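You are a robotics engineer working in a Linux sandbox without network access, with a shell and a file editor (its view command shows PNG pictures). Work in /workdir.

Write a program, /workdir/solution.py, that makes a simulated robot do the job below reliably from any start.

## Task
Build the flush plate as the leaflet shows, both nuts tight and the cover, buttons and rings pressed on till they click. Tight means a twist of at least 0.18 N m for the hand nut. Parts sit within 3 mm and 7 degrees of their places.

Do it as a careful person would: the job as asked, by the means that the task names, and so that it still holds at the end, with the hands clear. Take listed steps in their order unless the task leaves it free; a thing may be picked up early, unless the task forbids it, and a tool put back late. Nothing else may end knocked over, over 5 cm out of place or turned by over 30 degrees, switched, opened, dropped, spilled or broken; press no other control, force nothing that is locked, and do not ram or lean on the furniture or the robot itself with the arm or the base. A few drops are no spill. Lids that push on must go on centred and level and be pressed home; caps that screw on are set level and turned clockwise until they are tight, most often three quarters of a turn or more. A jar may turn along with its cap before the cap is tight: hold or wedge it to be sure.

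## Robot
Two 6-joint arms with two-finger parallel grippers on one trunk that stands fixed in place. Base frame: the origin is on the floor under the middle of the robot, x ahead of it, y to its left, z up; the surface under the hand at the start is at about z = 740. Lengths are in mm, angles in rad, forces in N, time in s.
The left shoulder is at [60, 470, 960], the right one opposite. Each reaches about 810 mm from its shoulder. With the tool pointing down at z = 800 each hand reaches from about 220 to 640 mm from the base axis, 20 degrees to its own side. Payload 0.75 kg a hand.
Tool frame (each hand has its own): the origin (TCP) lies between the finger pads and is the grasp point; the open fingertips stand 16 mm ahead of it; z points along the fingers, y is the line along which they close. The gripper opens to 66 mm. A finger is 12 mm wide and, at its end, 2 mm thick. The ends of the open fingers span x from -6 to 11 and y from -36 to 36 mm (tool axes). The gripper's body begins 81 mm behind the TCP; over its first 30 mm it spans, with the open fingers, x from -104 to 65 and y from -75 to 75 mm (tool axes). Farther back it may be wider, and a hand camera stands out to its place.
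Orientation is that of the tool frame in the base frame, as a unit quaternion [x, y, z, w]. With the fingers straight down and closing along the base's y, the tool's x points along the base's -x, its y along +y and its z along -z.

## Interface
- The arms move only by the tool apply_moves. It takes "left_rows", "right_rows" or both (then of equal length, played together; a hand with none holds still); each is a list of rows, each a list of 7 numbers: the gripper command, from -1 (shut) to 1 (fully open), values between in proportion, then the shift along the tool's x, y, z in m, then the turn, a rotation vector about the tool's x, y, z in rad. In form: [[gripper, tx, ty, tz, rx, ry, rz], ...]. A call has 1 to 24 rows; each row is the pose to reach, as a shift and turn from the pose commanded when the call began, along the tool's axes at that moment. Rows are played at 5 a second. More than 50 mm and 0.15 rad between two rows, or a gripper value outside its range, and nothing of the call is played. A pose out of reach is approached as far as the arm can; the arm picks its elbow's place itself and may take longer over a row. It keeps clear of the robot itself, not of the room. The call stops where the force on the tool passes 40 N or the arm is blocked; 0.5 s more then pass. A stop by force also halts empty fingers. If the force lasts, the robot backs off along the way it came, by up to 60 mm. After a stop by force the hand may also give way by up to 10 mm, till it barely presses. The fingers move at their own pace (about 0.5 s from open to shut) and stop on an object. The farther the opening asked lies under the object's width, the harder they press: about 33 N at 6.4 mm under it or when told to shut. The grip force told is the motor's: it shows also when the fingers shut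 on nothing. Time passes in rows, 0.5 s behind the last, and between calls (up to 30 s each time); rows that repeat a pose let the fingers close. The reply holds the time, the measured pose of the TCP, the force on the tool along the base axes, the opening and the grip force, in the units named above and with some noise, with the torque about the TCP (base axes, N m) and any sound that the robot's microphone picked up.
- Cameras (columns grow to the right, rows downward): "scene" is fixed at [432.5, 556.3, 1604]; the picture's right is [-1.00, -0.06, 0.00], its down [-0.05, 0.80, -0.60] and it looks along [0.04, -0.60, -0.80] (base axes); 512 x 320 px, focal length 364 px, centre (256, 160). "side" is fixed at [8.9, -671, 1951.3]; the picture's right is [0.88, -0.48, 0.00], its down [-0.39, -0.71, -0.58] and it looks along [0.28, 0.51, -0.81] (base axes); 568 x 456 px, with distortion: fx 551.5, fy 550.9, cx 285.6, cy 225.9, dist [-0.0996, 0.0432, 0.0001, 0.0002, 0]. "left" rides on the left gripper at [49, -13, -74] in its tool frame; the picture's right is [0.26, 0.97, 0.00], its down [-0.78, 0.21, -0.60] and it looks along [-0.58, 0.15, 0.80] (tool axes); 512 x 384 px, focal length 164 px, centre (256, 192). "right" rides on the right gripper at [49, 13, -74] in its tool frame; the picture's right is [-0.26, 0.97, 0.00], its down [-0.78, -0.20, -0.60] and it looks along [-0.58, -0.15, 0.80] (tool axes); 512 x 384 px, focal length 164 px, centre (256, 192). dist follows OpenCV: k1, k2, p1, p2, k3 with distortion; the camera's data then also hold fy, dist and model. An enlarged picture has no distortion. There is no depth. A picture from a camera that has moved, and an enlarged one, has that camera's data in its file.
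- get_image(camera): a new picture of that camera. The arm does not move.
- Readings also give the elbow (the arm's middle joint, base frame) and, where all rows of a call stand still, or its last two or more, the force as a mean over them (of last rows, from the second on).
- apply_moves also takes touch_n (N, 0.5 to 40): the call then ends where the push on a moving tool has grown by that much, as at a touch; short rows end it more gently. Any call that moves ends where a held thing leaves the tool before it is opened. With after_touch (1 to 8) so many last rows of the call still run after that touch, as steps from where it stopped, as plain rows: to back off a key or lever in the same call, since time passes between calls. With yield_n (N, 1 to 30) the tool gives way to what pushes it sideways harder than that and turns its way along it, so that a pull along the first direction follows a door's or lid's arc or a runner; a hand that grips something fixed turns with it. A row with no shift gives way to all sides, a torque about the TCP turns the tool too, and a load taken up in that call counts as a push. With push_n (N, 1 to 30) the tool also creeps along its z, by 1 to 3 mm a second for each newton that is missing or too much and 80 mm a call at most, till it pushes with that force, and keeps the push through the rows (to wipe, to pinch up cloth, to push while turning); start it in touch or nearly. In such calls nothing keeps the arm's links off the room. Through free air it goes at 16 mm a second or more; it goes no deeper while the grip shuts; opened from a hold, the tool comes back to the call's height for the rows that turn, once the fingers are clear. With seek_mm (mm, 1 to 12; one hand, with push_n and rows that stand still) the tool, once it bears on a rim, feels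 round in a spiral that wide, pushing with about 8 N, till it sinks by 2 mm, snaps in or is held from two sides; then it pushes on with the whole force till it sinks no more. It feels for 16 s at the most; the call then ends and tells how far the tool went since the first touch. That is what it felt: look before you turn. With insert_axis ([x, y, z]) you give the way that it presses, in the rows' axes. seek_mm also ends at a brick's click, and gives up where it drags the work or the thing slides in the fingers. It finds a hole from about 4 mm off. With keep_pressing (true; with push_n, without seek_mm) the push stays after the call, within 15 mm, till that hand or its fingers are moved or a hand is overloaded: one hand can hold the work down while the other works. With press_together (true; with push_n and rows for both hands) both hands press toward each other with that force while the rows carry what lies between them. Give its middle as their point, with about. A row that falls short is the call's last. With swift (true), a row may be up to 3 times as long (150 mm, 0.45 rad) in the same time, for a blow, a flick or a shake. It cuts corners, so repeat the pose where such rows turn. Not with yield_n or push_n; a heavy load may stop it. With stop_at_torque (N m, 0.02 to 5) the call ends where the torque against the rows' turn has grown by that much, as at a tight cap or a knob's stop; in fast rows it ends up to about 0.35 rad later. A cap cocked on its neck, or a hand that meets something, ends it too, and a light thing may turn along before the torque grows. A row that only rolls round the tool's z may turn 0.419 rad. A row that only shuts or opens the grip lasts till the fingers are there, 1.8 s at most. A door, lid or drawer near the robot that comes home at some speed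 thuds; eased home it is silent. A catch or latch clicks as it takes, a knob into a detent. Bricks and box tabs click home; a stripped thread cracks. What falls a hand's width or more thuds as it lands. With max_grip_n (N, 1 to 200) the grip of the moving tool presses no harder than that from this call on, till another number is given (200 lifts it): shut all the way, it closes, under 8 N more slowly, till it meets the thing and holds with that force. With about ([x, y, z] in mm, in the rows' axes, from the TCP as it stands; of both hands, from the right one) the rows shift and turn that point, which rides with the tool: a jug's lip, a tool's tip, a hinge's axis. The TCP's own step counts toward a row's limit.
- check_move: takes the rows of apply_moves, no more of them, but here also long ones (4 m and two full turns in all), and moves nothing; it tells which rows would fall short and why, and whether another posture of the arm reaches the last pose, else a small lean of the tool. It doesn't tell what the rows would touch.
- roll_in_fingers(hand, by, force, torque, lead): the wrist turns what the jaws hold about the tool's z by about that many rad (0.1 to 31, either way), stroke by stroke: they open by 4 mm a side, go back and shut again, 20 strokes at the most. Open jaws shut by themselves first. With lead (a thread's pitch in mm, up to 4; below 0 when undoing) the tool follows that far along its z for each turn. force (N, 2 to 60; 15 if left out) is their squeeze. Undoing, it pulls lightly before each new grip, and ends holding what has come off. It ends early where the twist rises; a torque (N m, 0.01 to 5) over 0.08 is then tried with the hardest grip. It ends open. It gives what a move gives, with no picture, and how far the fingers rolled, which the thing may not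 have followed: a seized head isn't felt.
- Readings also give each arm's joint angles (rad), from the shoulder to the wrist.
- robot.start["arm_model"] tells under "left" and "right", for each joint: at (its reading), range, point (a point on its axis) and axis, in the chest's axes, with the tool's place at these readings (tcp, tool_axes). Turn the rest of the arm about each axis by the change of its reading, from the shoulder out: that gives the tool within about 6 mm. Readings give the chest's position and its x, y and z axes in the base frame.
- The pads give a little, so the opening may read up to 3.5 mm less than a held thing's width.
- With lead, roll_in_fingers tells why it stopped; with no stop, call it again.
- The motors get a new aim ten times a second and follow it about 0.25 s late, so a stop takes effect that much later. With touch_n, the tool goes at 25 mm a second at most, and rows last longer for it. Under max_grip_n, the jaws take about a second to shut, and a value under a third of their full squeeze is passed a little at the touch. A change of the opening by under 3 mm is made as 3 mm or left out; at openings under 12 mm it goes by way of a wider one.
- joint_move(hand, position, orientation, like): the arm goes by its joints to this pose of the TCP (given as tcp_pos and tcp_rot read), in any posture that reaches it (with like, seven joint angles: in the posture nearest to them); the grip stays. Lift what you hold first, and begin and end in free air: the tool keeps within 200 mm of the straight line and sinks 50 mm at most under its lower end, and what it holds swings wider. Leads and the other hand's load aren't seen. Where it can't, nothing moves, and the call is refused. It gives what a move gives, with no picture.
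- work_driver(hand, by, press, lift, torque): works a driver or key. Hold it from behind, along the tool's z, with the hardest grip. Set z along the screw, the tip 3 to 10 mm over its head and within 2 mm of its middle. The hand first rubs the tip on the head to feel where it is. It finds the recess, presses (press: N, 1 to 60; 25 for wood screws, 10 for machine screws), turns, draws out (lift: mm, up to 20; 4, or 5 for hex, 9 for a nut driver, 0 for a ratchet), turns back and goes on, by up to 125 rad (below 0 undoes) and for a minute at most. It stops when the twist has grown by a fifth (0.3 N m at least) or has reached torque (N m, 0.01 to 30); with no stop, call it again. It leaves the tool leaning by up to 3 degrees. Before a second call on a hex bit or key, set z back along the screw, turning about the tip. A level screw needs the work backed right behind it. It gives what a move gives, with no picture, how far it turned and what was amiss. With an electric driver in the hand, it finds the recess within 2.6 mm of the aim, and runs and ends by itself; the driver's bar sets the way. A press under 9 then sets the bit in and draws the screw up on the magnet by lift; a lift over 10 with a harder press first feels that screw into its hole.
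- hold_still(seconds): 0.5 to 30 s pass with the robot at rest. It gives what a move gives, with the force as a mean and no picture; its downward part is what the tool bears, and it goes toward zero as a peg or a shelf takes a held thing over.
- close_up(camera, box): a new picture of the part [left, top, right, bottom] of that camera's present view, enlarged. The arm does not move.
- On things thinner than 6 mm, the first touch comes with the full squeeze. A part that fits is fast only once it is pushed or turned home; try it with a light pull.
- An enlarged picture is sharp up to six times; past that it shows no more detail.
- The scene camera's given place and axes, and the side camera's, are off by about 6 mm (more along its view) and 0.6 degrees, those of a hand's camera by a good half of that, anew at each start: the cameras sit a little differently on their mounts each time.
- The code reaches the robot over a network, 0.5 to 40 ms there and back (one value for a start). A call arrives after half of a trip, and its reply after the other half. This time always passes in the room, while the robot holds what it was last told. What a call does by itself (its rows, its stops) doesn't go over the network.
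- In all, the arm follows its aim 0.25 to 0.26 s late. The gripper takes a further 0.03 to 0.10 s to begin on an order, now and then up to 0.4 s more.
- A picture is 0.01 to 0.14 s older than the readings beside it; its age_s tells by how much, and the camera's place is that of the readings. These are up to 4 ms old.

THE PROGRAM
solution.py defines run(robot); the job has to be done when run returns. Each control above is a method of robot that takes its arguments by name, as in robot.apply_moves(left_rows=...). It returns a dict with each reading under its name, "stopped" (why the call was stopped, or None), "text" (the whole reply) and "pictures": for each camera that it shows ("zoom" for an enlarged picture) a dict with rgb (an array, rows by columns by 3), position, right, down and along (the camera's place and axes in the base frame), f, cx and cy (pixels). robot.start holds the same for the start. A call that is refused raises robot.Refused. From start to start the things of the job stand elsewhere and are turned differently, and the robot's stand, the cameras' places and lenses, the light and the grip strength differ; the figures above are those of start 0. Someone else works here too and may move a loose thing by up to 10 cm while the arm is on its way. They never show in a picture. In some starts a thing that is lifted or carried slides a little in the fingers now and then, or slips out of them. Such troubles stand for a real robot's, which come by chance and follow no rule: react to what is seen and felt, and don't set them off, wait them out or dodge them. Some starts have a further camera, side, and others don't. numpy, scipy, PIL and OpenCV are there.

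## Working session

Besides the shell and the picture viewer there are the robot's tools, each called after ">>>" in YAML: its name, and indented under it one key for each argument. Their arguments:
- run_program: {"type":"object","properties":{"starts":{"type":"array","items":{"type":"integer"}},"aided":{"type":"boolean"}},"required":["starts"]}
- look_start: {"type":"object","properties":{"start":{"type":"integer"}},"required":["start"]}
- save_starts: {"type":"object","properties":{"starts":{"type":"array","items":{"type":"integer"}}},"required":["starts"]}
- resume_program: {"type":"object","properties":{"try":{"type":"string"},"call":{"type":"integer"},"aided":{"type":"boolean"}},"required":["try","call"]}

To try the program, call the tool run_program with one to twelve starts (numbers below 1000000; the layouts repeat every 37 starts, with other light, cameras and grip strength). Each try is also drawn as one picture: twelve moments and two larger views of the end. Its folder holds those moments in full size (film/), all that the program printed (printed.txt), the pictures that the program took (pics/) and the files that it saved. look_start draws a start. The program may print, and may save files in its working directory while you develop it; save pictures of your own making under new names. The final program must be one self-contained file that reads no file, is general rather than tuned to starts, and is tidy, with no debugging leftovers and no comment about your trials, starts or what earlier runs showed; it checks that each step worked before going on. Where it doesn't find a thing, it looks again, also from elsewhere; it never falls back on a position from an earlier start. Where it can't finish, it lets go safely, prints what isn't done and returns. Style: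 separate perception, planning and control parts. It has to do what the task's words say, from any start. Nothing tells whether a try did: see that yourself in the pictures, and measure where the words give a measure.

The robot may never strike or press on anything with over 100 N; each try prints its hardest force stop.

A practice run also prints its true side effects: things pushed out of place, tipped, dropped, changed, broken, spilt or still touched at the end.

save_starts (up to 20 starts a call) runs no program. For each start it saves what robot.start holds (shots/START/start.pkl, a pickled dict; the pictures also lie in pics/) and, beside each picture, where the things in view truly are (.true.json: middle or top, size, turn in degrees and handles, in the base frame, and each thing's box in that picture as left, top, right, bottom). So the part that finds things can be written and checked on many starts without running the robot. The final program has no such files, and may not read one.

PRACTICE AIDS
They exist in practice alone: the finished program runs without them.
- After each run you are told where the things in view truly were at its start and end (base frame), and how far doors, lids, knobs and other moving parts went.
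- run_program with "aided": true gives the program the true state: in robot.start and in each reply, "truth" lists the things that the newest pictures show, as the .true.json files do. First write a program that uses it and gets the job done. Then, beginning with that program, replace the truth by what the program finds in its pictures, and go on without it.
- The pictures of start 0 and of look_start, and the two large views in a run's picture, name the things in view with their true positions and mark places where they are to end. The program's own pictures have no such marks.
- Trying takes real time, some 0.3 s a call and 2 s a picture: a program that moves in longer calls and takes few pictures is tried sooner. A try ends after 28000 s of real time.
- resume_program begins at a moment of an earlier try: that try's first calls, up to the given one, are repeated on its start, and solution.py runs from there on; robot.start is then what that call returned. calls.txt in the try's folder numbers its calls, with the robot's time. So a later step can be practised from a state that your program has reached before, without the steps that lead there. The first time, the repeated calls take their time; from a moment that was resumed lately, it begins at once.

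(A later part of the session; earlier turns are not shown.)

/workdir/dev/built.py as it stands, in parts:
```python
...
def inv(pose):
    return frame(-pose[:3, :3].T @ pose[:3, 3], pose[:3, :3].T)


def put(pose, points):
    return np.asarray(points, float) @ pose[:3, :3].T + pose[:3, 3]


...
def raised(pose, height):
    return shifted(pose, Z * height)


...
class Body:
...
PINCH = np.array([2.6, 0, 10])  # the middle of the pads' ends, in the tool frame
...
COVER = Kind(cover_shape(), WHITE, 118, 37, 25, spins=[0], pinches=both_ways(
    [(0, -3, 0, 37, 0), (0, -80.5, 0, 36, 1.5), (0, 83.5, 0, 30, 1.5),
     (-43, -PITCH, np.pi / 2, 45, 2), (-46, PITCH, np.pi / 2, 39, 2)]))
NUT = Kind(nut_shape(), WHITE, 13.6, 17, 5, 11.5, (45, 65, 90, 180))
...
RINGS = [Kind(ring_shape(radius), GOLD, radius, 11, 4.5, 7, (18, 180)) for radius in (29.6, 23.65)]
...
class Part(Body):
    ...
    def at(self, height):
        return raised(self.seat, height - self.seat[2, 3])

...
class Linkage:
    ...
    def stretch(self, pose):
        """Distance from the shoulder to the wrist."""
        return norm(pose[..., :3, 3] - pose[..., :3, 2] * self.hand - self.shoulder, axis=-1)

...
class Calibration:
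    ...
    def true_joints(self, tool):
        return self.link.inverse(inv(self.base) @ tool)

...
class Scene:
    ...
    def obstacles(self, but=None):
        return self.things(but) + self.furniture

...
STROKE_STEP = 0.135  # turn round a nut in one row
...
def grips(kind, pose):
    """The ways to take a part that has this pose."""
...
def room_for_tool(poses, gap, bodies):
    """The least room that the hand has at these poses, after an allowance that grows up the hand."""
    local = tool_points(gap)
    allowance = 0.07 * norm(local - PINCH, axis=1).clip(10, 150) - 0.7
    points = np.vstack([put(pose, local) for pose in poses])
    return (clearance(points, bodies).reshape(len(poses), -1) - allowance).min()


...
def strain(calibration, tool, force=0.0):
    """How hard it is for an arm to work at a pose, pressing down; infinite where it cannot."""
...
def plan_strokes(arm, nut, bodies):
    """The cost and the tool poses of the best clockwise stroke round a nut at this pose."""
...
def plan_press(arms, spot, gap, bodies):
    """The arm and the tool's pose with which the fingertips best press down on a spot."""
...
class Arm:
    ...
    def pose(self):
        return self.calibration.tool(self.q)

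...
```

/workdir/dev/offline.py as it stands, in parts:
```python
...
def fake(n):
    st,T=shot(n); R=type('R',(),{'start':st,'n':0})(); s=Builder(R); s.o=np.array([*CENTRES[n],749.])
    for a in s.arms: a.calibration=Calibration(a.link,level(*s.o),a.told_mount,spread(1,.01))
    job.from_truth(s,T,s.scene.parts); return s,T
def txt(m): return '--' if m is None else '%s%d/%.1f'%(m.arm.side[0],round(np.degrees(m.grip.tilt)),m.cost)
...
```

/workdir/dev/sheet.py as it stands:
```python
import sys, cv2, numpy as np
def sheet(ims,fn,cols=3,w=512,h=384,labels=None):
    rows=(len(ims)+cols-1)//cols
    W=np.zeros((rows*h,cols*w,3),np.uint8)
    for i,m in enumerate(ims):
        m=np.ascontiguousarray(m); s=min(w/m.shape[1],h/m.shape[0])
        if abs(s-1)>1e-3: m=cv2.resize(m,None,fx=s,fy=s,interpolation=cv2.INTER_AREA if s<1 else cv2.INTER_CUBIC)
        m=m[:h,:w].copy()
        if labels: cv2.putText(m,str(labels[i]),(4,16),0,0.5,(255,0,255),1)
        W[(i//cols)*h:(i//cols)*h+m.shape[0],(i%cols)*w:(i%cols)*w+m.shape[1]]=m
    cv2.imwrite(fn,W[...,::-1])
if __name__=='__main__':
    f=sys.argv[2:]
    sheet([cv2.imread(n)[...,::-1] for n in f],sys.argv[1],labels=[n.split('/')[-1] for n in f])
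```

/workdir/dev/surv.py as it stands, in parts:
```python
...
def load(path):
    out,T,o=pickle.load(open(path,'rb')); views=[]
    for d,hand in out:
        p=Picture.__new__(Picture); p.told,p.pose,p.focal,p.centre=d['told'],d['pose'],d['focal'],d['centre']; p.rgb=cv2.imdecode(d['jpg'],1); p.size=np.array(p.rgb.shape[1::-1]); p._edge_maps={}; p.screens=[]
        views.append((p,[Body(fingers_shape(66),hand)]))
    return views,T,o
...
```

```bash
cd /workdir; cat dev/harness.py; ls dev; ls shots | tr '\n' ' '
```

```text
"""dev harness: logging, checkpoints, resume"""
import sys,pickle,os,time,io,json,glob
sys.path.insert(0,'/workdir/dev')
import built
from built import *
from sheet import sheet
np.set_printoptions(precision=2,suppress=True,linewidth=200)
MR=np.array([1,1,1,1e3,1e3,1e3])
KINDS={n:v for n,v in vars(built).items() if isinstance(v,Kind)}
class Log:
    def __init__(s,robot,first=0):
        s._r=robot; s.start=robot.start; s.Refused=robot.Refused; s.calls=[('start',{},robot.start,None)]; s.first=first; s.tag=None; s.truth={}; s._t(robot.start)
    def _t(s,r):
        if r.get('truth'): s.last_truth=r['truth']
    @property
    def n(s): return s.first+len(s.calls)-1
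    def __getattr__(s,k):
        f=getattr(s._r,k)
        def g(**kw):
            r=f(**kw); s._t(r); c=dict(r)
            if c.get('pictures'):
                c['pictures']={n:dict(p,rgb=cv2.imencode('.jpg',p['rgb'],[1,97])[1]) for n,p in c['pictures'].items()}
            s.calls.append((k,kw,c,s.tag)); return r
        return g
    def save(s): pickle.dump((s.first,s.calls),open('log.pkl','wb'))
def load_log(run):
    first,calls=pickle.load(open((glob.glob('/workdir/runs/%s/log.pkl'%run) or glob.glob('/workdir/runs/%s*/log.pkl'%run))[0],'rb'))
    for c in calls[1:]:
        for p in (c[2].get('pictures') or {}).values(): p['rgb']=cv2.imdecode(p['rgb'],1)
    return first,calls
def dump(job,name):
    ids={id(v):('kind',n) for n,v in KINDS.items()}; ids.update({id(v.shape):('shape',n) for n,v in KINDS.items()}); ids[id(job.robot)]=('robot',''); ids[id(job.robot.Refused)]=('refused','')
    class P(pickle.Pickler):
        def persistent_id(s,o): return ids.get(id(o))
    P(open('ck_%04d_%s.pkl'%(job.robot.n,name.replace(' ','_')),'wb')).dump(job)
def restore(robot,run,name):
    f=sorted(glob.glob('/workdir/runs/%s/ck_*%s*.pkl'%(run,name)) or glob.glob('/workdir/runs/%s*/ck_*%s*.pkl'%(run,name)))[-1]; R=Log(robot,int(f.split('ck_')[1][:4])) if robot else None
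    class U(pickle.Unpickler):
        def persistent_load(s,i): return R if i[0]=='robot' else (robot.Refused if robot else Trouble) if i[0]=='refused' else KINDS[i[1]] if i[0]=='kind' else KINDS[i[1]].shape
    job=U(open(f,'rb')).load()
    for p in job.scene.parts: p.__dict__.setdefault('secured',False); p.__dict__.setdefault('sought_at',[]); p.__dict__.setdefault('leeway',1.6 if p.kind in RINGS else 3.)
    job.troubles=(Trouble,robot.Refused if robot else Trouble,np.linalg.LinAlgError)
    for a in job.arms:
        if robot and not hasattr(a,'aim_known'):
            a.link.low[2]=.12; a._read(robot.start if a.side+'_tcp_pos' in robot.start else robot.hold_still(seconds=.5)); a._guess_aim(1)
    return job
def draw(pic,bodies,screens=(),scale=2,spacing=4,im=None,col=(0,255,0)):
    if im is None: im=cv2.resize(pic.rgb.clip(0,255).astype(np.uint8),None,fx=scale,fy=scale,interpolation=cv2.INTER_CUBIC)
    o=Outline(pic,bodies,screens,spacing)
    for p,w in zip(o.pixels,o.weights):
        cv2.circle(im,tuple(int(round(x*16)) for x in ((p+.5)*scale-.5)),int(7*scale),col if w>.9 else (255,0,255),-1,cv2.LINE_AA,4)
    return im
def shot(n):
    s=pickle.load(open('/workdir/shots/%d/start.pkl'%n,'rb')); T=list({(t['name'],tuple(t['centre'])):t for f in glob.glob('/workdir/shots/%d/pics/*.true.json'%n) for t in json.load(open(f))['things']}.values())
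    return s,T
def origin(T):
    for name,d in (('back plate',(0,0)),('flush plate board',(30,-10))):
        for t in T:
            if t['name']==name: return np.array([t['centre'][0]-d[0],t['centre'][1]-d[1],749.])
TRUTH={'far hand nut':'hand nut','near hand nut':'hand nut','spring on the red rod':'return spring','spring on the blue rod':'return spring'}
__pycache__
build.py
built.py
coil.py
devlib.py
ed.py
exp.py
exp1.py
exp2.py
fing.py
fitb.py
fitp.py
geo.py
harness.py
job.py
load.py
offline.py
replay.py
servo0.py
shares.py
sheet.py
stub.py
summ.py
surv.py
t1.py
t10.py
t11.py
t12.py
t13.py
t14.py
t15.py
t16.py
t17.py
t18.py
t19.py
t2.py
t20.py
t21.py
t22.py
t23.py
t24.py
t25.py
t26.py
t27.py
t28.py
t29.py
t3.py
t30.py
t31.py
t32.py
t33.py
t34.py
t35.py
t36.py
t37.py
t38.py
t39.py
t4.py
t40.py
t41.py
t42.py
t43.py
t44.py
t45.py
t46.py
t5.py
t6.py
t7.py
t8.py
t9.py
tr.py
vis.py
0 1 10 11 12 13 14 15 16 17 18 19 2 20 21 22 23 3 4 5 6 7 8 9 
```

```bash
cd /workdir; grep -l "plan_direct\|plan_relay" dev/t*.py; python - <<'E'
import pickle,glob,json,numpy as np
for n in range(24):
    fs=glob.glob(f'shots/{n}/pics/*.true.json')
    T={}
    for f in fs:
        d=json.load(open(f))
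        for t in (d if isinstance(d,list) else d.get('things',d.get('truth',[]))): T[t['name']]=t
    print(n,[ (k,T[k].get('centre')) for k in ('back plate','cover plate') if k in T])
E
```

```text
dev/t12.py
dev/t34.py
0 [('back plate', [472.0, -35.0, 769.0]), ('cover plate', [496.0, -269.0, 767.0])]
1 [('cover plate', [496.0, -169.0, 767.0])]
2 [('back plate', [422.0, 65.0, 769.0]), ('cover plate', [446.0, -169.0, 767.0])]
3 [('back plate', [422.0, -85.0, 769.0]), ('cover plate', [446.0, -319.0, 767.0])]
4 [('back plate', [522.0, 65.0, 769.0]), ('cover plate', [546.0, -169.0, 767.0])]
5 [('back plate', [472.0, 65.0, 769.0]), ('cover plate', [496.0, -169.0, 767.0])]
6 [('back plate', [472.0, 15.0, 769.0]), ('cover plate', [496.0, -219.0, 767.0])]
7 [('back plate', [572.0, -35.0, 769.0]), ('cover plate', [596.0, -269.0, 767.0])]
8 [('back plate', [422.0, 115.0, 769.0]), ('cover plate', [446.0, -119.0, 767.0])]
9 [('back plate', [472.0, -35.0, 769.0]), ('cover plate', [496.0, -269.0, 767.0])]
10 [('back plate', [472.0, 15.0, 769.0]), ('cover plate', [496.0, -219.0, 767.0])]
11 [('back plate', [422.0, 65.0, 769.0]), ('cover plate', [446.0, -169.0, 767.0])]
12 [('back plate', [522.0, 115.0, 769.0]), ('cover plate', [546.0, -119.0, 767.0])]
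13 [('back plate', [522.0, 65.0, 769.0]), ('cover plate', [546.0, -169.0, 767.0])]
14 [('back plate', [572.0, 15.0, 769.0]), ('cover plate', [596.0, -219.0, 767.0])]
15 [('back plate', [472.0, 15.0, 769.0]), ('cover plate', [496.0, -219.0, 767.0])]
16 [('back plate', [522.0, -85.0, 769.0]), ('cover plate', [546.0, -319.0, 767.0])]
17 [('back plate', [472.0, -35.0, 769.0]), ('cover plate', [496.0, -269.0, 767.0])]
18 [('back plate', [472.0, 15.0, 769.0]), ('cover plate', [496.0, -219.0, 767.0])]
19 [('back plate', [422.0, 65.0, 769.0]), ('cover plate', [427.0, -174.0, 767.0])]
20 [('back plate', [522.0, -85.0, 769.0]), ('cover plate', [546.0, -319.0, 767.0])]
21 [('back plate', [422.0, 15.0, 769.0]), ('cover plate', [446.0, -219.0, 767.0])]
22 [('back plate', [522.0, 15.0, 769.0]), ('cover plate', [546.0, -219.0, 767.0])]
23 [('back plate', [422.0, 15.0, 769.0]), ('cover plate', [446.0, -219.0, 767.0])]
```

```bash
cd /workdir; cat dev/t12.py dev/t34.py; sed -n 1,140p src/d_see.py | sed -n 1,5p; grep -n "class Calibration" -A75 src/d_see.py; nproc
```

```text
from offline import *
import resource
for n in (7,16,20):
    s,T=fake(n); p=s.scene.parts[0]; bodies=s.scene.obstacles(p); kind=p.kind
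    t=time.time(); P,c=free_places(kind,bodies); print(len(P),time.time()-t,[(x[:3,3],round(np.degrees(yaw_of(x))),round(k,2)) for x,k in zip(P,c) if x[2,3]>0])
    for yaw in (45,135):
        pl=level(0,0,8,np.radians(yaw)); print(txt(plan_move(s.arms,kind,p.pose,pl,bodies)),txt(plan_move(s.arms,kind,pl,p.seat,bodies)))
    m=plan_relay(s.arms,kind,p.pose,p.seat,bodies); print(txt(m),m.place[:3,3],np.degrees(yaw_of(m.place)))
print(resource.getrusage(0).ru_maxrss/1e3)
"""closer-look search offline: run ck first-call last-call part"""
from harness import *
run,ck,a0,a1,name=sys.argv[1:6]; a0=int(a0); a1=int(a1)
s=restore(None,run,ck); first,calls=load_log(run)
part=[p for p in s.scene.parts if p.name==name][0]; part.pose=None
if ck=='fit_cross':
    import job; B=Builder; s.robot=type('R',(),dict(start=calls[0][2]))(); 
n=int(sorted(glob.glob('/workdir/runs/%s/ck_*%s*.pkl'%(run,ck)))[-1].split('ck_')[1][:4])+1; closer=[]
while n<=a1:
    nm,kw,r,_=calls[n-first]
    if nm=='apply_moves':
        for a in s.arms: a._read(r)
        n+=1; continue
    a=s.arms[0 if kw['camera']=='left' else 1]; pics=[]
    while n<=a1 and calls[n-first][0]!='apply_moves':
        pics.append(a._placed(list(calls[n-first][2]['pictures'].values())[0])); n+=1
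    s.scene.locate(a,pics[:1] if len(pics)>3 else pics)
    if n>a0: closer.append(s.scene.prepare(a,pics[1]))
spot=np.array(eval(sys.argv[6])); region=spot[:2]+np.array([[-30],[30]])
best=[]
for top in (False,True):
    f=s.scene.search(closer,part.kind,top,region,heaped=True); best+=f
    print(len(closer),' | '.join('%.2f %s t%.0f'%(e,np.round(put(p,part.kind.middle)).astype(int),np.degrees(tilt_of(p))) for e,p in f[:5]))
part.pose=max(best,key=lambda o:o[0])[1]
for pl in (plan_direct,plan_relay,plan_righting):
    t=time.time(); m=pl(s.arms,part.kind,part.pose,part.at(part.rest+2),s.scene.obstacles(part)); print(pl.__name__,m and (m.arm.side,m.cost,np.degrees(m.grip.tilt),m.place[:3,3],np.degrees(tilt_of(m.place))),'%.1fs'%(time.time()-t))


# ======================================================================================
# Perception
# ======================================================================================
238:class Calibration:
239-    """Where one hand truly is in the work frame, learnt from where its camera is found to be.
240-
241-    The unknowns are the work frame's place and turn (4), an offset of each joint (6) and the
242-    error of the camera's mount (6). What they leave over varies smoothly with the posture, and
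243-    drifts from sight to sight, since the plate and the board lie loose."""
244-
245-    LEFT_OVER, JITTER, REACH = spread(0.8, 0.005), spread(0.1, 0.0007), 0.4
246-    DRIFT, JUMP = spread((0.25, 0.25, 0.12), (0.0003, 0.0003, 0.0008)), spread((8, 8, 2), (0.008, 0.008, 0.02))
247-
248-    def __init__(self, link, place, mount, mount_cov):
249-        self.link, self.mount = link, mount
250-        self.guess = np.r_[place[:3, 3], yaw_of(place), np.zeros(12)]
251-        self.prior = np.diag(np.r_[14, 14, 2, 0.03, [0.03] * 6, np.zeros(6)] ** 2)
252-        self.prior[10:, 10:] = mount_cov
253-        self.values, self.sights, self.drifted = self.guess, [], 0
254-        self.postures, self.slopes = np.zeros((0, 6)), np.zeros((0, 16))
255-        self.pulls, self.inverse = np.zeros((0, 6)), np.zeros((0, 0))
256-
257-    @property
258-    def base(self):
259-        """The base frame in the work frame."""
260-        return inv(level(*self.values[:4]))
261-
262-    @property
263-    def camera_in_tool(self):
264-        return nudged(self.mount, self.values[10:])
265-
266-    def _nominal(self, q):
267-        """The camera's pose by the unknowns alone, and its slopes in them."""
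268-        base, q = self.base, q + self.values[4:10]
269-        tool = self.link.forward(q)
270-        camera = tool @ self.camera_in_tool
271-        axes, tool_axes = np.kron(np.eye(2), base[:3, :3]), np.kron(np.eye(2), tool[:3, :3])
272-        place = -np.c_[np.eye(6)[:, :3], np.r_[np.cross(Z, camera[:3, 3] - self.values[:3]), Z]]
273-        return base @ camera, axes @ np.hstack([place, self.link.jacobian(q, camera[:3, 3]), tool_axes])
274-
275-    def _likeness(self, q):
276-        return np.exp(-0.5 * ((self.postures - q) ** 2).sum(1) / self.REACH ** 2)
277-
278-    def camera(self, q):
279-        nominal = self.base @ self.link.forward(q + self.values[4:10]) @ self.camera_in_tool
280-        return nudged(nominal, self.LEFT_OVER @ (self._likeness(q) @ self.pulls))
281-
282-    def camera_cov(self, q):
283-        slopes = self._nominal(q)[1]
284-        shared = slopes @ self.prior @ self.slopes.T + np.kron(self._likeness(q), self.LEFT_OVER)
285-        return slopes @ self.prior @ slopes.T + self.LEFT_OVER + self.JITTER - shared @ self.inverse @ shared.T
286-
287-    def tool(self, q):
288-        return self.camera(q) @ inv(self.camera_in_tool)
289-
290-    def true_joints(self, tool):
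291-        return self.link.inverse(inv(self.base) @ tool)
292-
293-    def joints(self, tool, rounds=2):
294-        """The joint readings at which the tool has this pose."""
295-        q = self.true_joints(tool) - self.values[4:10]
296-        for _ in range(rounds):
297-            q = self.true_joints(tool @ inv(self.tool(q)) @ self.base @ self.link.forward(q + self.values[4:10]))
298-            q = q - self.values[4:10]
299-        return q
300-
301-    def learn(self, q, camera, information, jumped=False):
302-        """Takes in that the camera was found at this pose while the joints read q."""
303-        self.drifted = self.drifted + (self.JUMP if jumped else self.DRIFT)
304-        self.sights.append((q, camera, np.linalg.inv(information + np.linalg.inv(spread(50, 0.3))) + self.JITTER,
305-                            self.drifted))
306-        if len(self.sights) > 36:
307-            postures = np.array([sight[0] for sight in self.sights])
308-            del self.sights[np.argmin([norm(postures[k + 1:] - postures[k], axis=1).min() for k in range(32)])]
309-        self.postures = np.array([sight[0] for sight in self.sights])
310-        since = [self.drifted - sight[3] for sight in self.sights]
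311-        noise = np.kron([self._likeness(posture) for posture in self.postures], self.LEFT_OVER)
312-        noise += np.block([[np.minimum(a, b) for a in since] for b in since])
313-        for k, sight in enumerate(self.sights):
2
```

```bash
cd /workdir; cat dev/offline.py; cat > dev/t47.py <<'E'
"""planner sweep over board places for every part, in the state in which it is fitted"""
from offline import *
import itertools
def setup(px,py,n=14,err=None):
    s,T=fake(n)
    for a in s.arms:
        v=a.calibration.values.copy(); v[:4]=(px,py,749,0)
        if err is not None: v[4:10]=err.normal(0,.018,6)
        a.calibration.values=v
    return s
def stage(s,k):
    for p in s.scene.parts[:k]: p.pose,p.seated=p.seat,True
    return s.scene.parts[k]
def plan(s,p):
    for pl in (plan_direct,plan_relay):
        m=pl(s.arms,p.kind,p.pose,p.at(p.rest+2),s.scene.obstacles(p))
        if m: return pl.__name__[5:]+' '+txt(m)
    return 'NONE'
if __name__=='__main__':
  for px in (572,522):
    for py in (-85,-35,15,65,115):
        s=setup(px,py); p=stage(s,7); t=time.time(); print(px,py,p.pose[:3,3],plan(s,p),'%.0fs'%(time.time()-t))
E
cd dev; PYTHONPATH=$PYTHONPATH:. python t47.py
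```

```text
from harness import *
import job
CENTRES={0:(472,-35),1:(472,65),2:(422,65),3:(422,-85),4:(522,65),5:(472,65),6:(472,15),7:(572,-35),8:(422,115),9:(472,-35),10:(472,15),11:(422,65),12:(522,115),13:(522,65),14:(572,15),15:(472,15),16:(522,-85),17:(472,-35),18:(472,15),19:(422,65),20:(522,-85),21:(422,15),22:(522,15),23:(422,15)}
def fake(n):
    st,T=shot(n); R=type('R',(),{'start':st,'n':0})(); s=Builder(R); s.o=np.array([*CENTRES[n],749.])
    for a in s.arms: a.calibration=Calibration(a.link,level(*s.o),a.told_mount,spread(1,.01))
    job.from_truth(s,T,s.scene.parts); return s,T
def txt(m): return '--' if m is None else '%s%d/%.1f'%(m.arm.side[0],round(np.degrees(m.grip.tilt)),m.cost)
if __name__=='__main__':
    for n in map(int,sys.argv[1:]):
        s,T=fake(n); out=[]; t=time.time()
        for p in s.scene.parts:
            if p.pose is None: out.append('?'); continue
            args=s.arms,p.kind,p.pose,p.at(p.rest+(2 if 'ring' in p.name.split() else 0)),s.scene.obstacles(p)
            m=plan_move(*args); out.append(txt(m))
            if m is None:
                m=plan_relay(*args); out.append('{%s %s}'%(txt(m),m and np.round([*m.place[:3,3],np.degrees(yaw_of(m.place))])))
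            if p.kind is NUT:
                c=[plan_strokes(a,p.seat,s.scene.obstacles(p)) for a in s.arms]; k=int(c[1][0]<c[0][0]); tools=c[k][1]
                out.append('[%s %s]'%('lr'[k],tools and '%d %d'%(round(np.degrees(np.arccos(-tools[0][2,2]))),np.degrees(STROKE_STEP*(len(tools)-1)))))
            p.pose=p.seat
        print(n,s.o[:2],' '.join(out),'%.0fs'%(time.time()-t),flush=True)Traceback (most recent call last):
  File "/workdir/dev/t47.py", line 22, in <module>
    s=setup(px,py); p=stage(s,7); t=time.time(); print(px,py,p.pose[:3,3],plan(s,p),'%.0fs'%(time.time()-t))
  File "/workdir/dev/t47.py", line 5, in setup
    s,T=fake(n)
        ~~~~^^^
  File "/workdir/dev/offline.py", line 5, in fake
    st,T=shot(n); R=type('R',(),{'start':st,'n':0})(); s=Builder(R); s.o=np.array([*CENTRES[n],749.])
                                                         ~~~~~~~^^^
  File "/workdir/dev/built.py", line 1636, in __init__
    self.troubles = (Trouble, robot.Refused, np.linalg.LinAlgError)
                              ^^^^^^^^^^^^^
AttributeError: 'R' object has no attribute 'Refused'
```

```bash
cd /workdir/dev; sed -i "s/{'start':st,'n':0}/{'start':st,'n':0,'Refused':Trouble}/" offline.py; PYTHONPATH=$PYTHONPATH:. python t47.py
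```

```text
572 -85 [  24. -234.    0.] direct r25/1.1 0s
572 -35 [  24. -234.    0.] direct r25/2.2 0s
572 15 [  24. -234.    0.] direct r30/3.0 0s
572 65 [  24. -234.    0.] NONE 9s
572 115 [  24. -234.    0.] relay r25/6.2 8s
522 -85 [  24. -234.    0.] direct r15/0.4 0s
522 -35 [  24. -234.    0.] direct r25/1.2 0s
522 15 [  24. -234.    0.] direct r20/2.2 0s
522 65 [  24. -234.    0.] direct r30/3.3 0s
522 115 [  24. -234.    0.] relay r10/4.6 8s
```

```bash
cd /workdir/dev; cat > t48.py <<'E'
from t47 import *
s=setup(572,65); p=stage(s,7); bodies=s.scene.obstacles(p); tgt=p.at(12)
for a in s.arms:
    for g in grips(COVER,p.pose):
        tool=tgt@g.tool; st=a.link.stretch(inv(a.calibration.base)@tool)
        if a.side=='right' and st<612:
            q=a.calibration.true_joints(tool); t0=p.pose@g.tool
            print(a.side,put(g.tool,PINCH).round(0),round(np.degrees(g.tilt)),'st %.0f'%st,'strain %.1f'%strain(a.calibration,tool),q,'room %.1f'%room_for_tool([raised(tool,h) for h in (0,12,30)],g.width+8,bodies),
              '| take strain %.1f room %.1f'%(strain(a.calibration,t0),room_for_tool([raised(t0,h) for h in (0,12,30)],g.opening,bodies+[Body(COVER.shape,p.pose)])))
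print(s.arms[1].link.low,s.arms[1].link.high)
print([(x.name,x.pose[:3,3]) for x in s.scene.parts[8:]])
E
PYTHONPATH=$PYTHONPATH:. python t48.py
```

```text
right [  0. -80.  33.] 30 st 612 strain inf [ 0.84 -0.05  0.04 -0.4   1.23  0.91] room 4.2 | take strain 0.1 room 1.8
right [  0. -80.  33.] 35 st 601 strain inf [ 0.86 -0.13  0.24 -0.51  1.09  1.01] room 4.2 | take strain 0.2 room 0.6
right [  0. -80.  33.] 40 st 592 strain 1.5 [ 0.88 -0.21  0.43 -0.65  0.96  1.15] room 4.2 | take strain 0.4 room -0.2
right [  0. -80.  33.] 45 st 583 strain 1.1 [ 0.89 -0.24  0.55 -0.79  0.88  1.29] room 4.2 | take strain 0.7 room -0.7
right [  0. -80.  33.] 50 st 576 strain 0.9 [ 0.91 -0.26  0.63 -0.95  0.84  1.45] room 3.8 | take strain inf room -2.1
right [-43. -42.  33.] 30 st 610 strain inf [ 0.69 -0.05  0.04  0.42  1.25 -0.94] room 3.9 | take strain 0.4 room 1.6
right [-43. -42.  33.] 35 st 600 strain inf [ 0.67 -0.14  0.27  0.53  1.1  -1.06] room 3.9 | take strain 0.4 room 0.3
right [-43. -42.  33.] 40 st 591 strain 1.5 [ 0.65 -0.21  0.44  0.66  0.98 -1.19] room 3.9 | take strain 0.5 room -0.5
right [-43. -42.  33.] 45 st 583 strain 1.1 [ 0.64 -0.24  0.55  0.8   0.91 -1.33] room 3.9 | take strain 0.6 room -1.0
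right [-43. -42.  33.] 50 st 577 strain 1.0 [ 0.62 -0.26  0.63  0.96  0.87 -1.47] room 3.4 | take strain 0.7 room -2.4
[-3.05 -3.19  0.12 -3.06 -1.83 -3.05] [ 3.05 -0.15  2.91  3.05  2.2   3.06]
[('large flush button', array([-117.,  -86.,    0.])), ('small flush button', array([-114., -196.,    0.])), ('large trim ring', array([ 26., 233.,   0.])), ('small trim ring', array([-129., -317.,    0.]))]
```

```bash
cd /workdir; grep -A6 "TAKE cover" runs/0{4,5}*/o.txt | grep -E "TAKE cover|held" | sed -E 's/runs\///; s/\/o.txt//; s/from.*//; s/share.*gap/gap/' | awk '/TAKE/{printf "\n%s ",$0; n=0; next} n++==0{printf "%s",$0}' | sed -E 's/[0-9]+_start[0-9]+-//' | sort -k7n | cut -c1-170 | tail -50
```

```text
053_start86:[583] TAKE cover plate left tilt 0 w 30 cost 2.4  [600]   held [ 0.15 -0.07  0.52  3.43 -3.29  1.61] gap 28.4
053_start86:[554] TAKE cover plate right tilt 5 w 37 cost 3.1  [568]   held [ 0.29  0.15 -0.26  2.36 -0.71  0.89] gap 33.2
040_start11:[540] TAKE cover plate right tilt 10 w 36 cost 1.9  [554]   held [-0.13  0.12  0.48  0.95 -1.42 -0.09] gap 34.5
040_start3:[474] TAKE cover plate right tilt 10 w 37 cost 0.2  [487]   held [ 0.15  0.08 -0.05  1.18  0.98 12.65] gap 35.2
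041_start39:[758] TAKE cover plate right tilt 10 w 36 cost 1.9  [772]   held [-0.11 -0.02 -0.52 -1.02  1.65 -3.7 ] gap 34.5
041_start39:[863] TAKE cover plate right tilt 10 w 36 cost 2.0  [882]   held [ 0.28  0.11  0.04 -1.51  6.07  5.48] gap 34.5
044_start40:[454] TAKE cover plate right tilt 10 w 37 cost 0.2  [467]   held [-0.43 -0.03  0.53  5.25  2.29 34.54] gap 35.2
044_start48:[474] TAKE cover plate right tilt 10 w 36 cost 1.9  [488]   held [ 0.29 -0.18  0.48  3.86  1.92  0.62] gap 34.4
053_start56:[465] TAKE cover plate right tilt 10 w 36 cost 2.5  [479]   held [ 0.01  0.13  0.45 -2.59 -3.26  9.32] gap 34.4
053_start85:[461] TAKE cover plate right tilt 10 w 36 cost 1.9  [476]   held [ 0.09  0.09  0.33  4.83  0.25 -1.56] gap 34.5
040_start0:[799] TAKE cover plate right tilt 15 w 37 cost 0.4  [812]   held [  1.81  -0.1    5.21  14.14 -17.37 -10.4 ] gap 35.2
041_start46:[1811] TAKE cover plate right tilt 15 w 37 cost 0.5  [1823]   held [ 1.62 -0.05  7.04 14.94 -2.47 -2.61] gap 35.1
043_start74:[555] TAKE cover plate right tilt 15 w 37 cost 0.5  [567]   held [-0.34  0.09 -0.16  1.63 -4.08 -2.78] gap 35.2
044_start53:[561] TAKE cover plate right tilt 15 w 37 cost 0.4     STOP stopped in row 4 (right hand): the held thing left the tool; the commanded pose is now the measure
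044_start53:[632] TAKE cover plate right tilt 15 w 37 cost 0.4  [646]   held [ 0.01 -0.11  0.18  3.63 -2.48  1.47] gap 35.0
044_start54:[530] TAKE cover plate right tilt 15 w 37 cost 0.6  [542]   held [-0.59  0.    0.23 -0.77  0.01 -2.5 ] gap 34.9
053_start57:[604] TAKE cover plate right tilt 15 w 37 cost 0.4  [616]   held [-0.86 -0.07  0.03 -0.77 -5.68 -3.69] gap 35.2
040_start17:[500] TAKE cover plate right tilt 20 w 37 cost 0.6  [514]   held [-0.18  0.16  0.1   4.03 -3.1   2.29] gap 35.0
040_start1:[624] TAKE cover plate right tilt 20 w 36 cost 2.3  [638]   held [-0.43  0.2   0.06  4.02  1.19 -1.14] gap 34.4
040_start21:[568] TAKE cover plate right tilt 20 w 37 cost 0.8  [582]   held [-0.28  0.27  0.49  2.8  -0.54  5.52] gap 35.1
040_start22:[476] TAKE cover plate right tilt 20 w 36 cost 2.2  [490]   held [-0.14  0.09  0.47 -3.61 -3.38 -2.87] gap 34.3
041_start42:[480] TAKE cover plate right tilt 20 w 36 cost 2.3  [494]   held [-0.73  0.15  0.19  3.13  9.7   3.3 ] gap 34.3
041_start44:[584] TAKE cover plate right tilt 20 w 36 cost 2.1  [599]   held [  0.07   0.09  -0.09  -7.69   3.56 -22.8 ] gap 34.6
043_start58:[785] TAKE cover plate right tilt 20 w 37 cost 0.9  [799]   held [-0.1   0.2  -0.5  -2.22  2.76 -2.75] gap 35.2
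043_start60:[607] TAKE cover plate right tilt 20 w 37 cost 0.9  [622]   held [ 0.36  0.18  0.32 -0.87  2.64 -1.28] gap 34.9
044_start38:[484] TAKE cover plate right tilt 20 w 36 cost 2.3  [498]   held [-0.41 -0.17  0.11 -0.45  6.8   1.07] gap 34.5
053_start59:[484] TAKE cover plate right tilt 20 w 36 cost 2.2  [498]   held [ -0.42   0.08  -0.49 -12.34  -5.5  -43.93] gap 34.6
053_start79:[796] TAKE cover plate right tilt 20 w 36 cost 2.4  [808]   held [ -0.05  -0.02   0.34  -3.1   -4.89 -13.23] gap 34.4
040_start18:[488] TAKE cover plate right tilt 25 w 37 cost 1.6  [502]   held [-0.21  0.19 -0.37 -0.03 -0.36  3.31] gap 35.1
041_start45:[597] TAKE cover plate right tilt 25 w 36 cost 2.9  [612]   held [-0.28 -0.05 -0.41 -2.47 -4.5  -5.95] gap 34.6
041_start47:[772] TAKE cover plate right tilt 25 w 37 cost 1.5  [786]   held [-0.35  0.23  0.45  3.49 -3.75  7.45] gap 35.2
043_start52:[708] TAKE cover plate right tilt 25 w 37 cost 1.4  [723]   held [-1.08  0.16 -0.46 -5.61  1.15  0.51] gap 35.1
043_start80:[491] TAKE cover plate right tilt 25 w 37 cost 1.6  [505]   held [ 0.23  0.22 -0.39  9.1   5.77 23.34] gap 35.1
043_start84:[529] TAKE cover plate right tilt 25 w 37 cost 1.5  [544]   held [ 0.03  0.19 -0.9   0.54  0.95 18.78] gap 35.2
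044_start55:[517] TAKE cover plate right tilt 25 w 37 cost 1.6  [532]   held [-0.08  0.02  0.6   1.07 -2.35  0.55] gap 35.2
053_start82:[538] TAKE cover plate right tilt 25 w 36 cost 2.9  [551]   held [ -0.18  -0.    -0.69  -4.02 -12.65 -10.21] gap 34.6
041_start51:[581] TAKE cover plate right tilt 30 w 36 cost 3.1  [596]   held [ -0.01  -0.06  -0.23 -19.28  -7.28 -33.5 ] gap 35.0
041_start51:[697] TAKE cover plate right tilt 30 w 36 cost 3.8  
041_start51:[815] TAKE cover plate right tilt 30 w 36 cost 3.8  [828]   held [ -0.33  -0.14  -0.18 -16.36 -39.97 -37.44] gap 35.0
041_start51:[928] TAKE cover plate right tilt 30 w 36 cost 3.8  [941]   held [ -1.21  -0.1    1.01  -7.96 -41.96 -15.06] gap 34.8
042_start51:[590] TAKE cover plate right tilt 30 w 36 cost 3.1  [605]   held [ -1.02  -0.02  -0.09 -11.87 -10.47 -21.01] gap 34.8
043_start50:[618] TAKE cover plate right tilt 30 w 36 cost 3.3  [634]   held [  0.53   0.02  -0.27 -16.35 -10.18 -51.85] gap 35.1
043_start88:[542] TAKE cover plate right tilt 30 w 36 cost 3.2  [558]   held [-0.6   0.22 -0.63 -3.46  0.67 -3.95] gap 34.6
044_start41:[495] TAKE cover plate right tilt 30 w 36 cost 3.2     STOP stopped in row 4 (right hand): the held thing left the tool; the commanded pose is now the measure
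044_start41:[566] TAKE cover plate right tilt 30 w 36 cost 3.2  [579]   held [  0.71  -0.19  -0.05 -21.02  -5.76 -50.53] gap 35.3
053_start81:[642] TAKE cover plate right tilt 30 w 37 cost 2.0  [654]   held [ 0.33  0.17 -0.16  5.52 -0.76 11.65] gap 35.0
053_start86:[525] TAKE cover plate right tilt 35 w 45 cost 6.3  [540]   held [ 0.33  0.27  0.68 18.84 -3.25 16.17] gap 44.0
```

```bash
cd /workdir/dev; cat > t49.py <<'E'
"""planner sweep: all parts, random arrangement and joint offsets, over the board places"""
from t47 import *
seed=int(sys.argv[1]); rng=np.random.default_rng(seed); only=[int(k) for k in sys.argv[4].split(',')] if len(sys.argv)>4 else range(12)
for px in eval(sys.argv[2]):
  for py in eval(sys.argv[3]):
    n=int(rng.integers(24)); s=setup(px,py,n,rng); out=[]; t=time.time()
    for k,p in enumerate(s.scene.parts):
        if p.pose is None or k not in only: out.append('?'*(p.pose is None))
        else:
            r=plan(s,p); out.append(r.replace('direct ','').replace('relay ','*'))
            if p.kind is NUT:
                c=[plan_strokes(a,p.seat,s.scene.obstacles(p)) for a in s.arms]; j=int(c[1][0]<c[0][0]); tools=c[j][1]
                out.append('[%s %s]'%('lr'[j],'NONE' if tools is None else '%d %d'%(round(np.degrees(np.arccos(-tools[0][2,2]))),np.degrees(STROKE_STEP*(len(tools)-1)))))
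            elif p.rest>p.seat[2,3]:
                p.pose=p.at(p.rest); a,tool=plan_press(s.arms,p.pose[:3,3]+Z*p.kind.height,2*p.kind.radius-8 if p.kind in RINGS else 0,s.scene.obstacles())
                out.append('(%s)'%('NONE' if a is None else a.side[0]+str(round(np.degrees(np.arccos(-tool[2,2]))))))
        p.pose,p.seated=p.seat,True
    print(px,py,'n%d'%n,' '.join(o for o in out if o),'%.0fs'%(time.time()-t),flush=True)
E
export PYTHONPATH=$PYTHONPATH:. OMP_NUM_THREADS=1 OPENBLAS_NUM_THREADS=1; (python t49.py 1 "(572,522,472,422)" "(-85,-35,15,65,115)" > /tmp/sw1.txt 2>&1 &  python t49.py 2 "(572,572,522,422)" "(-85,65,115,115,65)" > /tmp/sw2.txt 2>&1 ; wait); cat /tmp/sw1.txt; echo; cat /tmp/sw2.txt
```

```text
572 -85 n11 *l35/4.8 *l10/1.2 [r 35 77] l50/3.0 [r 20 123] l45/2.5 *l15/0.5 l45/2.7 r20/0.3 r25/1.1 (r25) r30/1.2 (r30) r20/0.3 (r20) l45/3.2 (r30) r15/0.9 (r20) 8s
572 -35 n12 *l30/5.9 *l15/2.0 [r 45 61] l35/1.4 [r 30 92] l35/2.0 r25/0.6 l35/1.6 r25/0.6 r25/2.2 (r30) r40/2.2 (l35) r30/0.7 (r25) l35/2.8 (l35) r25/1.4 (r25) 7s
572 15 n2 l35/2.5 l40/2.4 [l 45 46] l30/0.7 [l 30 92] l30/0.8 r40/1.6 l30/0.8 l45/2.6 r30/3.0 (l35) l40/1.4 (l30) r30/1.5 (r35) l30/1.7 (l30) r35/2.2 (r35) 2s
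572 65 n17 l25/1.4 l35/2.0 [l 40 77] l20/0.3 [l 25 108] l30/1.0 l30/1.7 l20/0.4 l30/1.5 NONE (l25) l25/0.5 (l20) r45/2.4 (l35) l20/1.4 (l20) r45/2.9 (l35) 12s
572 115 n18 l20/1.0 l30/0.8 [l 30 92] l10/0.2 [l 0 185] l15/0.2 l25/0.7 l15/0.2 l25/0.7 *r25/4.1 (l20) l15/0.2 (l15) l30/0.9 (l25) l15/1.2 (l15) r50/4.1 (l25) 11s
522 -85 n18 *l35/5.1 r20/0.6 [r 25 92] l40/2.0 [r 0 185] r20/0.4 r10/0.1 r20/0.4 r30/1.2 r15/0.4 (r15) r20/0.5 (r20) r10/0.1 (r10) l35/2.3 (r20) r10/0.5 (r10) 7s
522 -35 n11 l35/3.2 l45/2.5 [r 35 77] l25/1.2 [r 20 123] l30/0.7 l45/2.6 l30/0.7 r15/0.2 r25/1.2 (r25) r30/1.0 (l30) r15/0.3 (r15) l30/1.7 (l30) r15/0.7 (r15) 3s
522 15 n16 l25/1.6 l35/1.7 [l 35 77] l20/0.3 [l 25 108] l20/0.3 l30/1.3 l15/0.5 l35/1.8 r20/2.2 (l25) l25/0.6 (l20) r20/0.8 (r25) l20/1.3 (l20) r20/1.2 (r25) 3s
522 65 n3 l15/0.9 l25/0.7 [l 30 92] l10/0.1 [l 0 185] l15/0.3 l25/0.6 l10/0.1 l20/1.1 r30/3.3 (l20) l30/0.9 (l10) r30/1.4 (l25) l10/1.1 (l10) r35/2.2 (l25) 4s
522 115 n10 l10/0.7 l15/0.4 [l 20 108] l5/0.0 [l 0 185] l5/0.0 l15/0.3 l10/0.1 l15/0.3 *r15/3.4 (l10) l10/0.1 (l5) l25/0.6 (l15) l5/1.0 (l5) l15/0.7 (l15) 12s
472 -85 n3 *l20/3.1 r15/0.2 [r 20 108] r30/1.1 [r 0 185] r15/0.2 l45/2.9 r15/0.2 l45/3.1 r10/0.2 (r5) r15/0.2 (r15) r0/0.0 (r5) l30/1.7 (r15) r0/0.4 (r5) 10s
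472 -35 n2 l25/2.2 r20/0.4 [r 25 85] l20/0.4 [r 0 185] l20/0.3 r15/0.3 l20/0.3 r30/0.7 r15/0.6 (r15) r20/0.5 (l20) r10/0.1 (r10) l20/1.3 (l20) r10/0.5 (r10) 4s
472 15 n11 l15/1.0 l25/0.8 [l 30 85] l10/0.2 [l 0 185] l10/0.1 l25/0.8 l10/0.1 r15/0.2 r25/1.6 (l20) l20/0.3 (l10) r15/0.2 (r15) l10/1.1 (l10) r15/0.7 (r15) 5s
472 65 n9 l10/0.7 l15/0.3 [l 20 100] l5/0.0 [l 0 185] l5/0.0 l15/0.3 l25/0.6 l15/0.3 r20/2.4 (l10) l20/0.4 (l5) r20/0.8 (l15) l5/1.0 (l5) r20/1.5 (l15) 5s
472 115 n14 l10/0.7 l10/0.1 [l 20 116] l0/0.0 [l 0 185] l0/0.0 l10/0.1 l0/0.0 l10/0.1 r30/3.8 (l5) l0/0.0 (l5) l20/0.4 (l10) l0/0.9 (l5) r35/2.3 (l10) 5s
422 -85 n23 l35/3.5 r30/0.9 [r 20 123] NONE [r 0 185] r5/0.0 r0/0.0 r20/0.4 r0/0.0 r10/0.2 (r5) r5/0.0 (r5) r0/0.0 (r5) l20/1.4 (r5) r0/0.4 (r5) 7s
422 -35 n7 l20/1.4 r25/0.5 [r 20 100] l15/0.2 [r 0 185] l10/0.1 l25/1.5 l10/0.1 l25/1.5 r10/0.2 (r5) r15/0.2 (l15) r0/0.0 (r5) l10/1.1 (l10) r0/0.4 (r5) 6s
422 15 n20 l10/0.8 l15/0.3 [l 20 92] l5/0.0 [l 0 185] l5/0.0 r15/0.3 l5/0.0 l20/0.3 r20/0.9 (l10) l15/0.2 (l5) r5/0.1 (r10) l5/1.0 (l5) r10/0.5 (r10) 5s
422 65 n10 l10/0.8 l10/0.1 [l 20 116] l0/0.0 [l 0 185] l0/0.0 l10/0.1 l-5/0.0 l10/0.1 r10/1.9 (l5) l10/0.1 (l5) r20/0.3 (l10) l5/1.0 (l5) l10/0.5 (l10) 5s
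422 115 n4 l10/0.7 l5/0.0 [l 20 139] l0/0.0 [l 0 185] l0/0.0 l0/0.0 l0/0.0 l0/0.0 r25/3.0 (l5) l0/0.0 (l5) l0/0.1 (l5) l0/0.9 (l5) r25/1.8 (l5) 5s

572 -85 n20 *l35/6.7 r30/1.3 [r 35 77] l45/2.9 [r 20 123] r30/0.9 r20/0.3 l45/2.7 *l20/0.6 r25/1.1 (r25) r30/1.3 (r30) r15/0.4 (r20) l45/3.3 (r30) r15/0.9 (r20) 7s
572 65 n6 l25/1.4 l35/1.4 [l 40 77] l20/0.3 [l 25 108] l20/0.4 l30/1.3 l20/0.5 l35/1.8 *r20/6.9 (l25) l25/0.5 (l20) l45/1.8 (l35) l20/1.4 (l20) r45/3.0 (l35) 12s
572 115 n21 l20/1.0 l30/0.8 [l 30 92] l10/0.2 [l 0 185] l15/0.2 l25/0.8 l15/0.2 l25/1.0 *r25/6.6 (l20) l20/0.4 (l15) l35/1.3 (l25) l15/1.1 (l15) r50/4.1 (l25) 11s
572 115 n22 l20/1.0 l30/0.8 [l 30 92] l10/0.2 [l 0 185] l15/0.2 l25/0.7 l15/0.2 l25/0.7 *r25/4.9 (l20) l25/0.6 (l15) l35/1.3 (l25) l15/1.2 (l15) r50/4.1 (l25) 10s
572 65 n12 l25/1.5 l35/1.7 [l 40 77] l20/0.3 [l 25 108] l20/0.6 l30/1.3 l20/0.4 l30/1.4 *r20/5.3 (l25) *r10/0.6 (l20) l35/1.7 (l35) l20/1.5 (l20) r45/2.9 (l35) 13s
572 -85 n16 *l35/5.2 *l10/1.1 [r 35 77] r15/0.3 [r 20 123] l45/2.7 *l25/0.9 l45/2.9 r40/1.8 r25/1.1 (r25) r30/1.3 (r30) r15/0.5 (r20) l45/3.6 (r30) r20/0.8 (r20) 8s
572 65 n13 l25/1.4 l30/1.6 [l 40 77] l20/0.3 [l 25 108] l20/0.4 l35/1.7 l20/0.4 l35/1.8 *r20/5.6 (l25) l25/0.5 (l20) l30/1.3 (l35) l20/1.4 (l20) r45/2.9 (l35) 12s
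572 115 n23 l20/1.0 l25/1.3 [l 30 92] NONE [l 0 185] l15/0.2 l25/0.7 l15/0.3 l25/0.9 *r25/4.7 (l20) l35/1.2 (l15) l25/0.7 (l25) l15/1.1 (l15) r50/4.1 (l25) 13s
572 115 n6 l20/1.0 l30/0.8 [l 30 92] l10/0.2 [l 0 185] l15/0.2 l25/0.7 l15/0.2 l25/1.0 *r25/5.5 (l20) l15/0.2 (l15) l30/0.9 (l25) l15/1.1 (l15) r50/4.1 (l25) 10s
572 65 n14 l25/1.5 l35/1.9 [l 40 77] l20/0.3 [l 25 108] l20/0.4 l30/1.5 l20/0.4 l35/1.8 NONE (l25) l25/0.5 (l20) l45/2.1 (l35) l20/1.4 (l20) r45/2.9 (l35) 12s
522 -85 n18 *l35/5.1 r20/0.6 [r 25 92] l40/2.0 [r 0 185] r20/0.4 r10/0.1 r20/0.4 r30/1.2 r15/0.4 (r15) r20/0.5 (r20) r10/0.1 (r10) l40/2.3 (r20) r10/0.5 (r10) 7s
522 65 n13 l15/0.9 l25/0.6 [l 30 92] l10/0.1 [l 0 185] l10/0.1 l20/0.8 l10/0.1 l20/1.1 r30/3.3 (l20) l15/0.2 (l10) l25/0.6 (l25) l15/1.1 (l10) r35/2.1 (l25) 3s
522 115 n9 l10/0.7 l20/0.3 [l 20 108] l5/0.0 [l 0 185] l5/0.0 l15/0.3 l25/0.6 l15/0.3 *r15/3.9 (l10) l15/0.2 (l5) l35/1.1 (l15) l5/1.0 (l5) r45/3.0 (l15) 11s
522 115 n16 l10/0.7 l20/0.3 [l 20 108] l5/0.0 [l 0 185] l5/0.0 l15/0.3 l5/0.0 l15/0.3 *r10/3.9 (l10) l5/0.0 (l5) l30/0.9 (l15) l5/1.0 (l5) r45/3.0 (l15) 11s
522 65 n13 l15/0.9 l25/0.7 [l 30 92] l10/0.1 [l 0 185] l10/0.1 l25/0.9 l10/0.1 l20/1.0 r30/3.3 (l20) l15/0.2 (l10) l25/0.6 (l25) l15/1.2 (l10) r35/2.1 (l25) 3s
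422 -85 n21 *l10/2.8 r5/0.0 [r 20 123] r5/0.0 [r 0 185] r5/0.0 r20/0.3 r5/0.0 l40/2.3 r10/0.2 (r5) r5/0.0 (r5) r0/0.0 (r5) l20/1.4 (r5) r0/0.4 (r5) 10s
422 65 n22 l10/0.8 l10/0.1 [l 20 116] l0/0.0 [l 0 185] l0/0.0 l10/0.1 l0/0.0 l10/0.1 r10/1.9 (l5) l20/0.3 (l5) r15/0.4 (l10) l0/1.0 (l5) r15/0.8 (l10) 5s
422 115 n4 l10/0.8 l5/0.0 [l 20 139] l0/0.0 [l 0 185] l0/0.0 l0/0.0 l0/0.0 l0/0.0 r25/2.9 (l5) l5/0.0 (l5) l0/0.1 (l5) l0/1.0 (l5) r25/1.8 (l5) 5s
422 115 n3 l10/0.8 l5/0.0 [l 20 139] l0/0.0 [l 0 185] l0/0.0 l0/0.0 l0/0.0 l0/0.0 r25/3.0 (l5) l5/0.1 (l5) l20/0.5 (l5) l0/1.0 (l5) r25/1.8 (l5) 5s
422 65 n1 l10/0.8 l5/0.1 [l 20 116] l0/0.0 [l 0 185] l0/0.0 l10/0.1 l0/0.0 l10/0.1 r10/1.9 (l5) l5/0.0 (l5) l10/0.2 (l10) l0/0.9 (l5) r15/0.8 (l10) 5s
```

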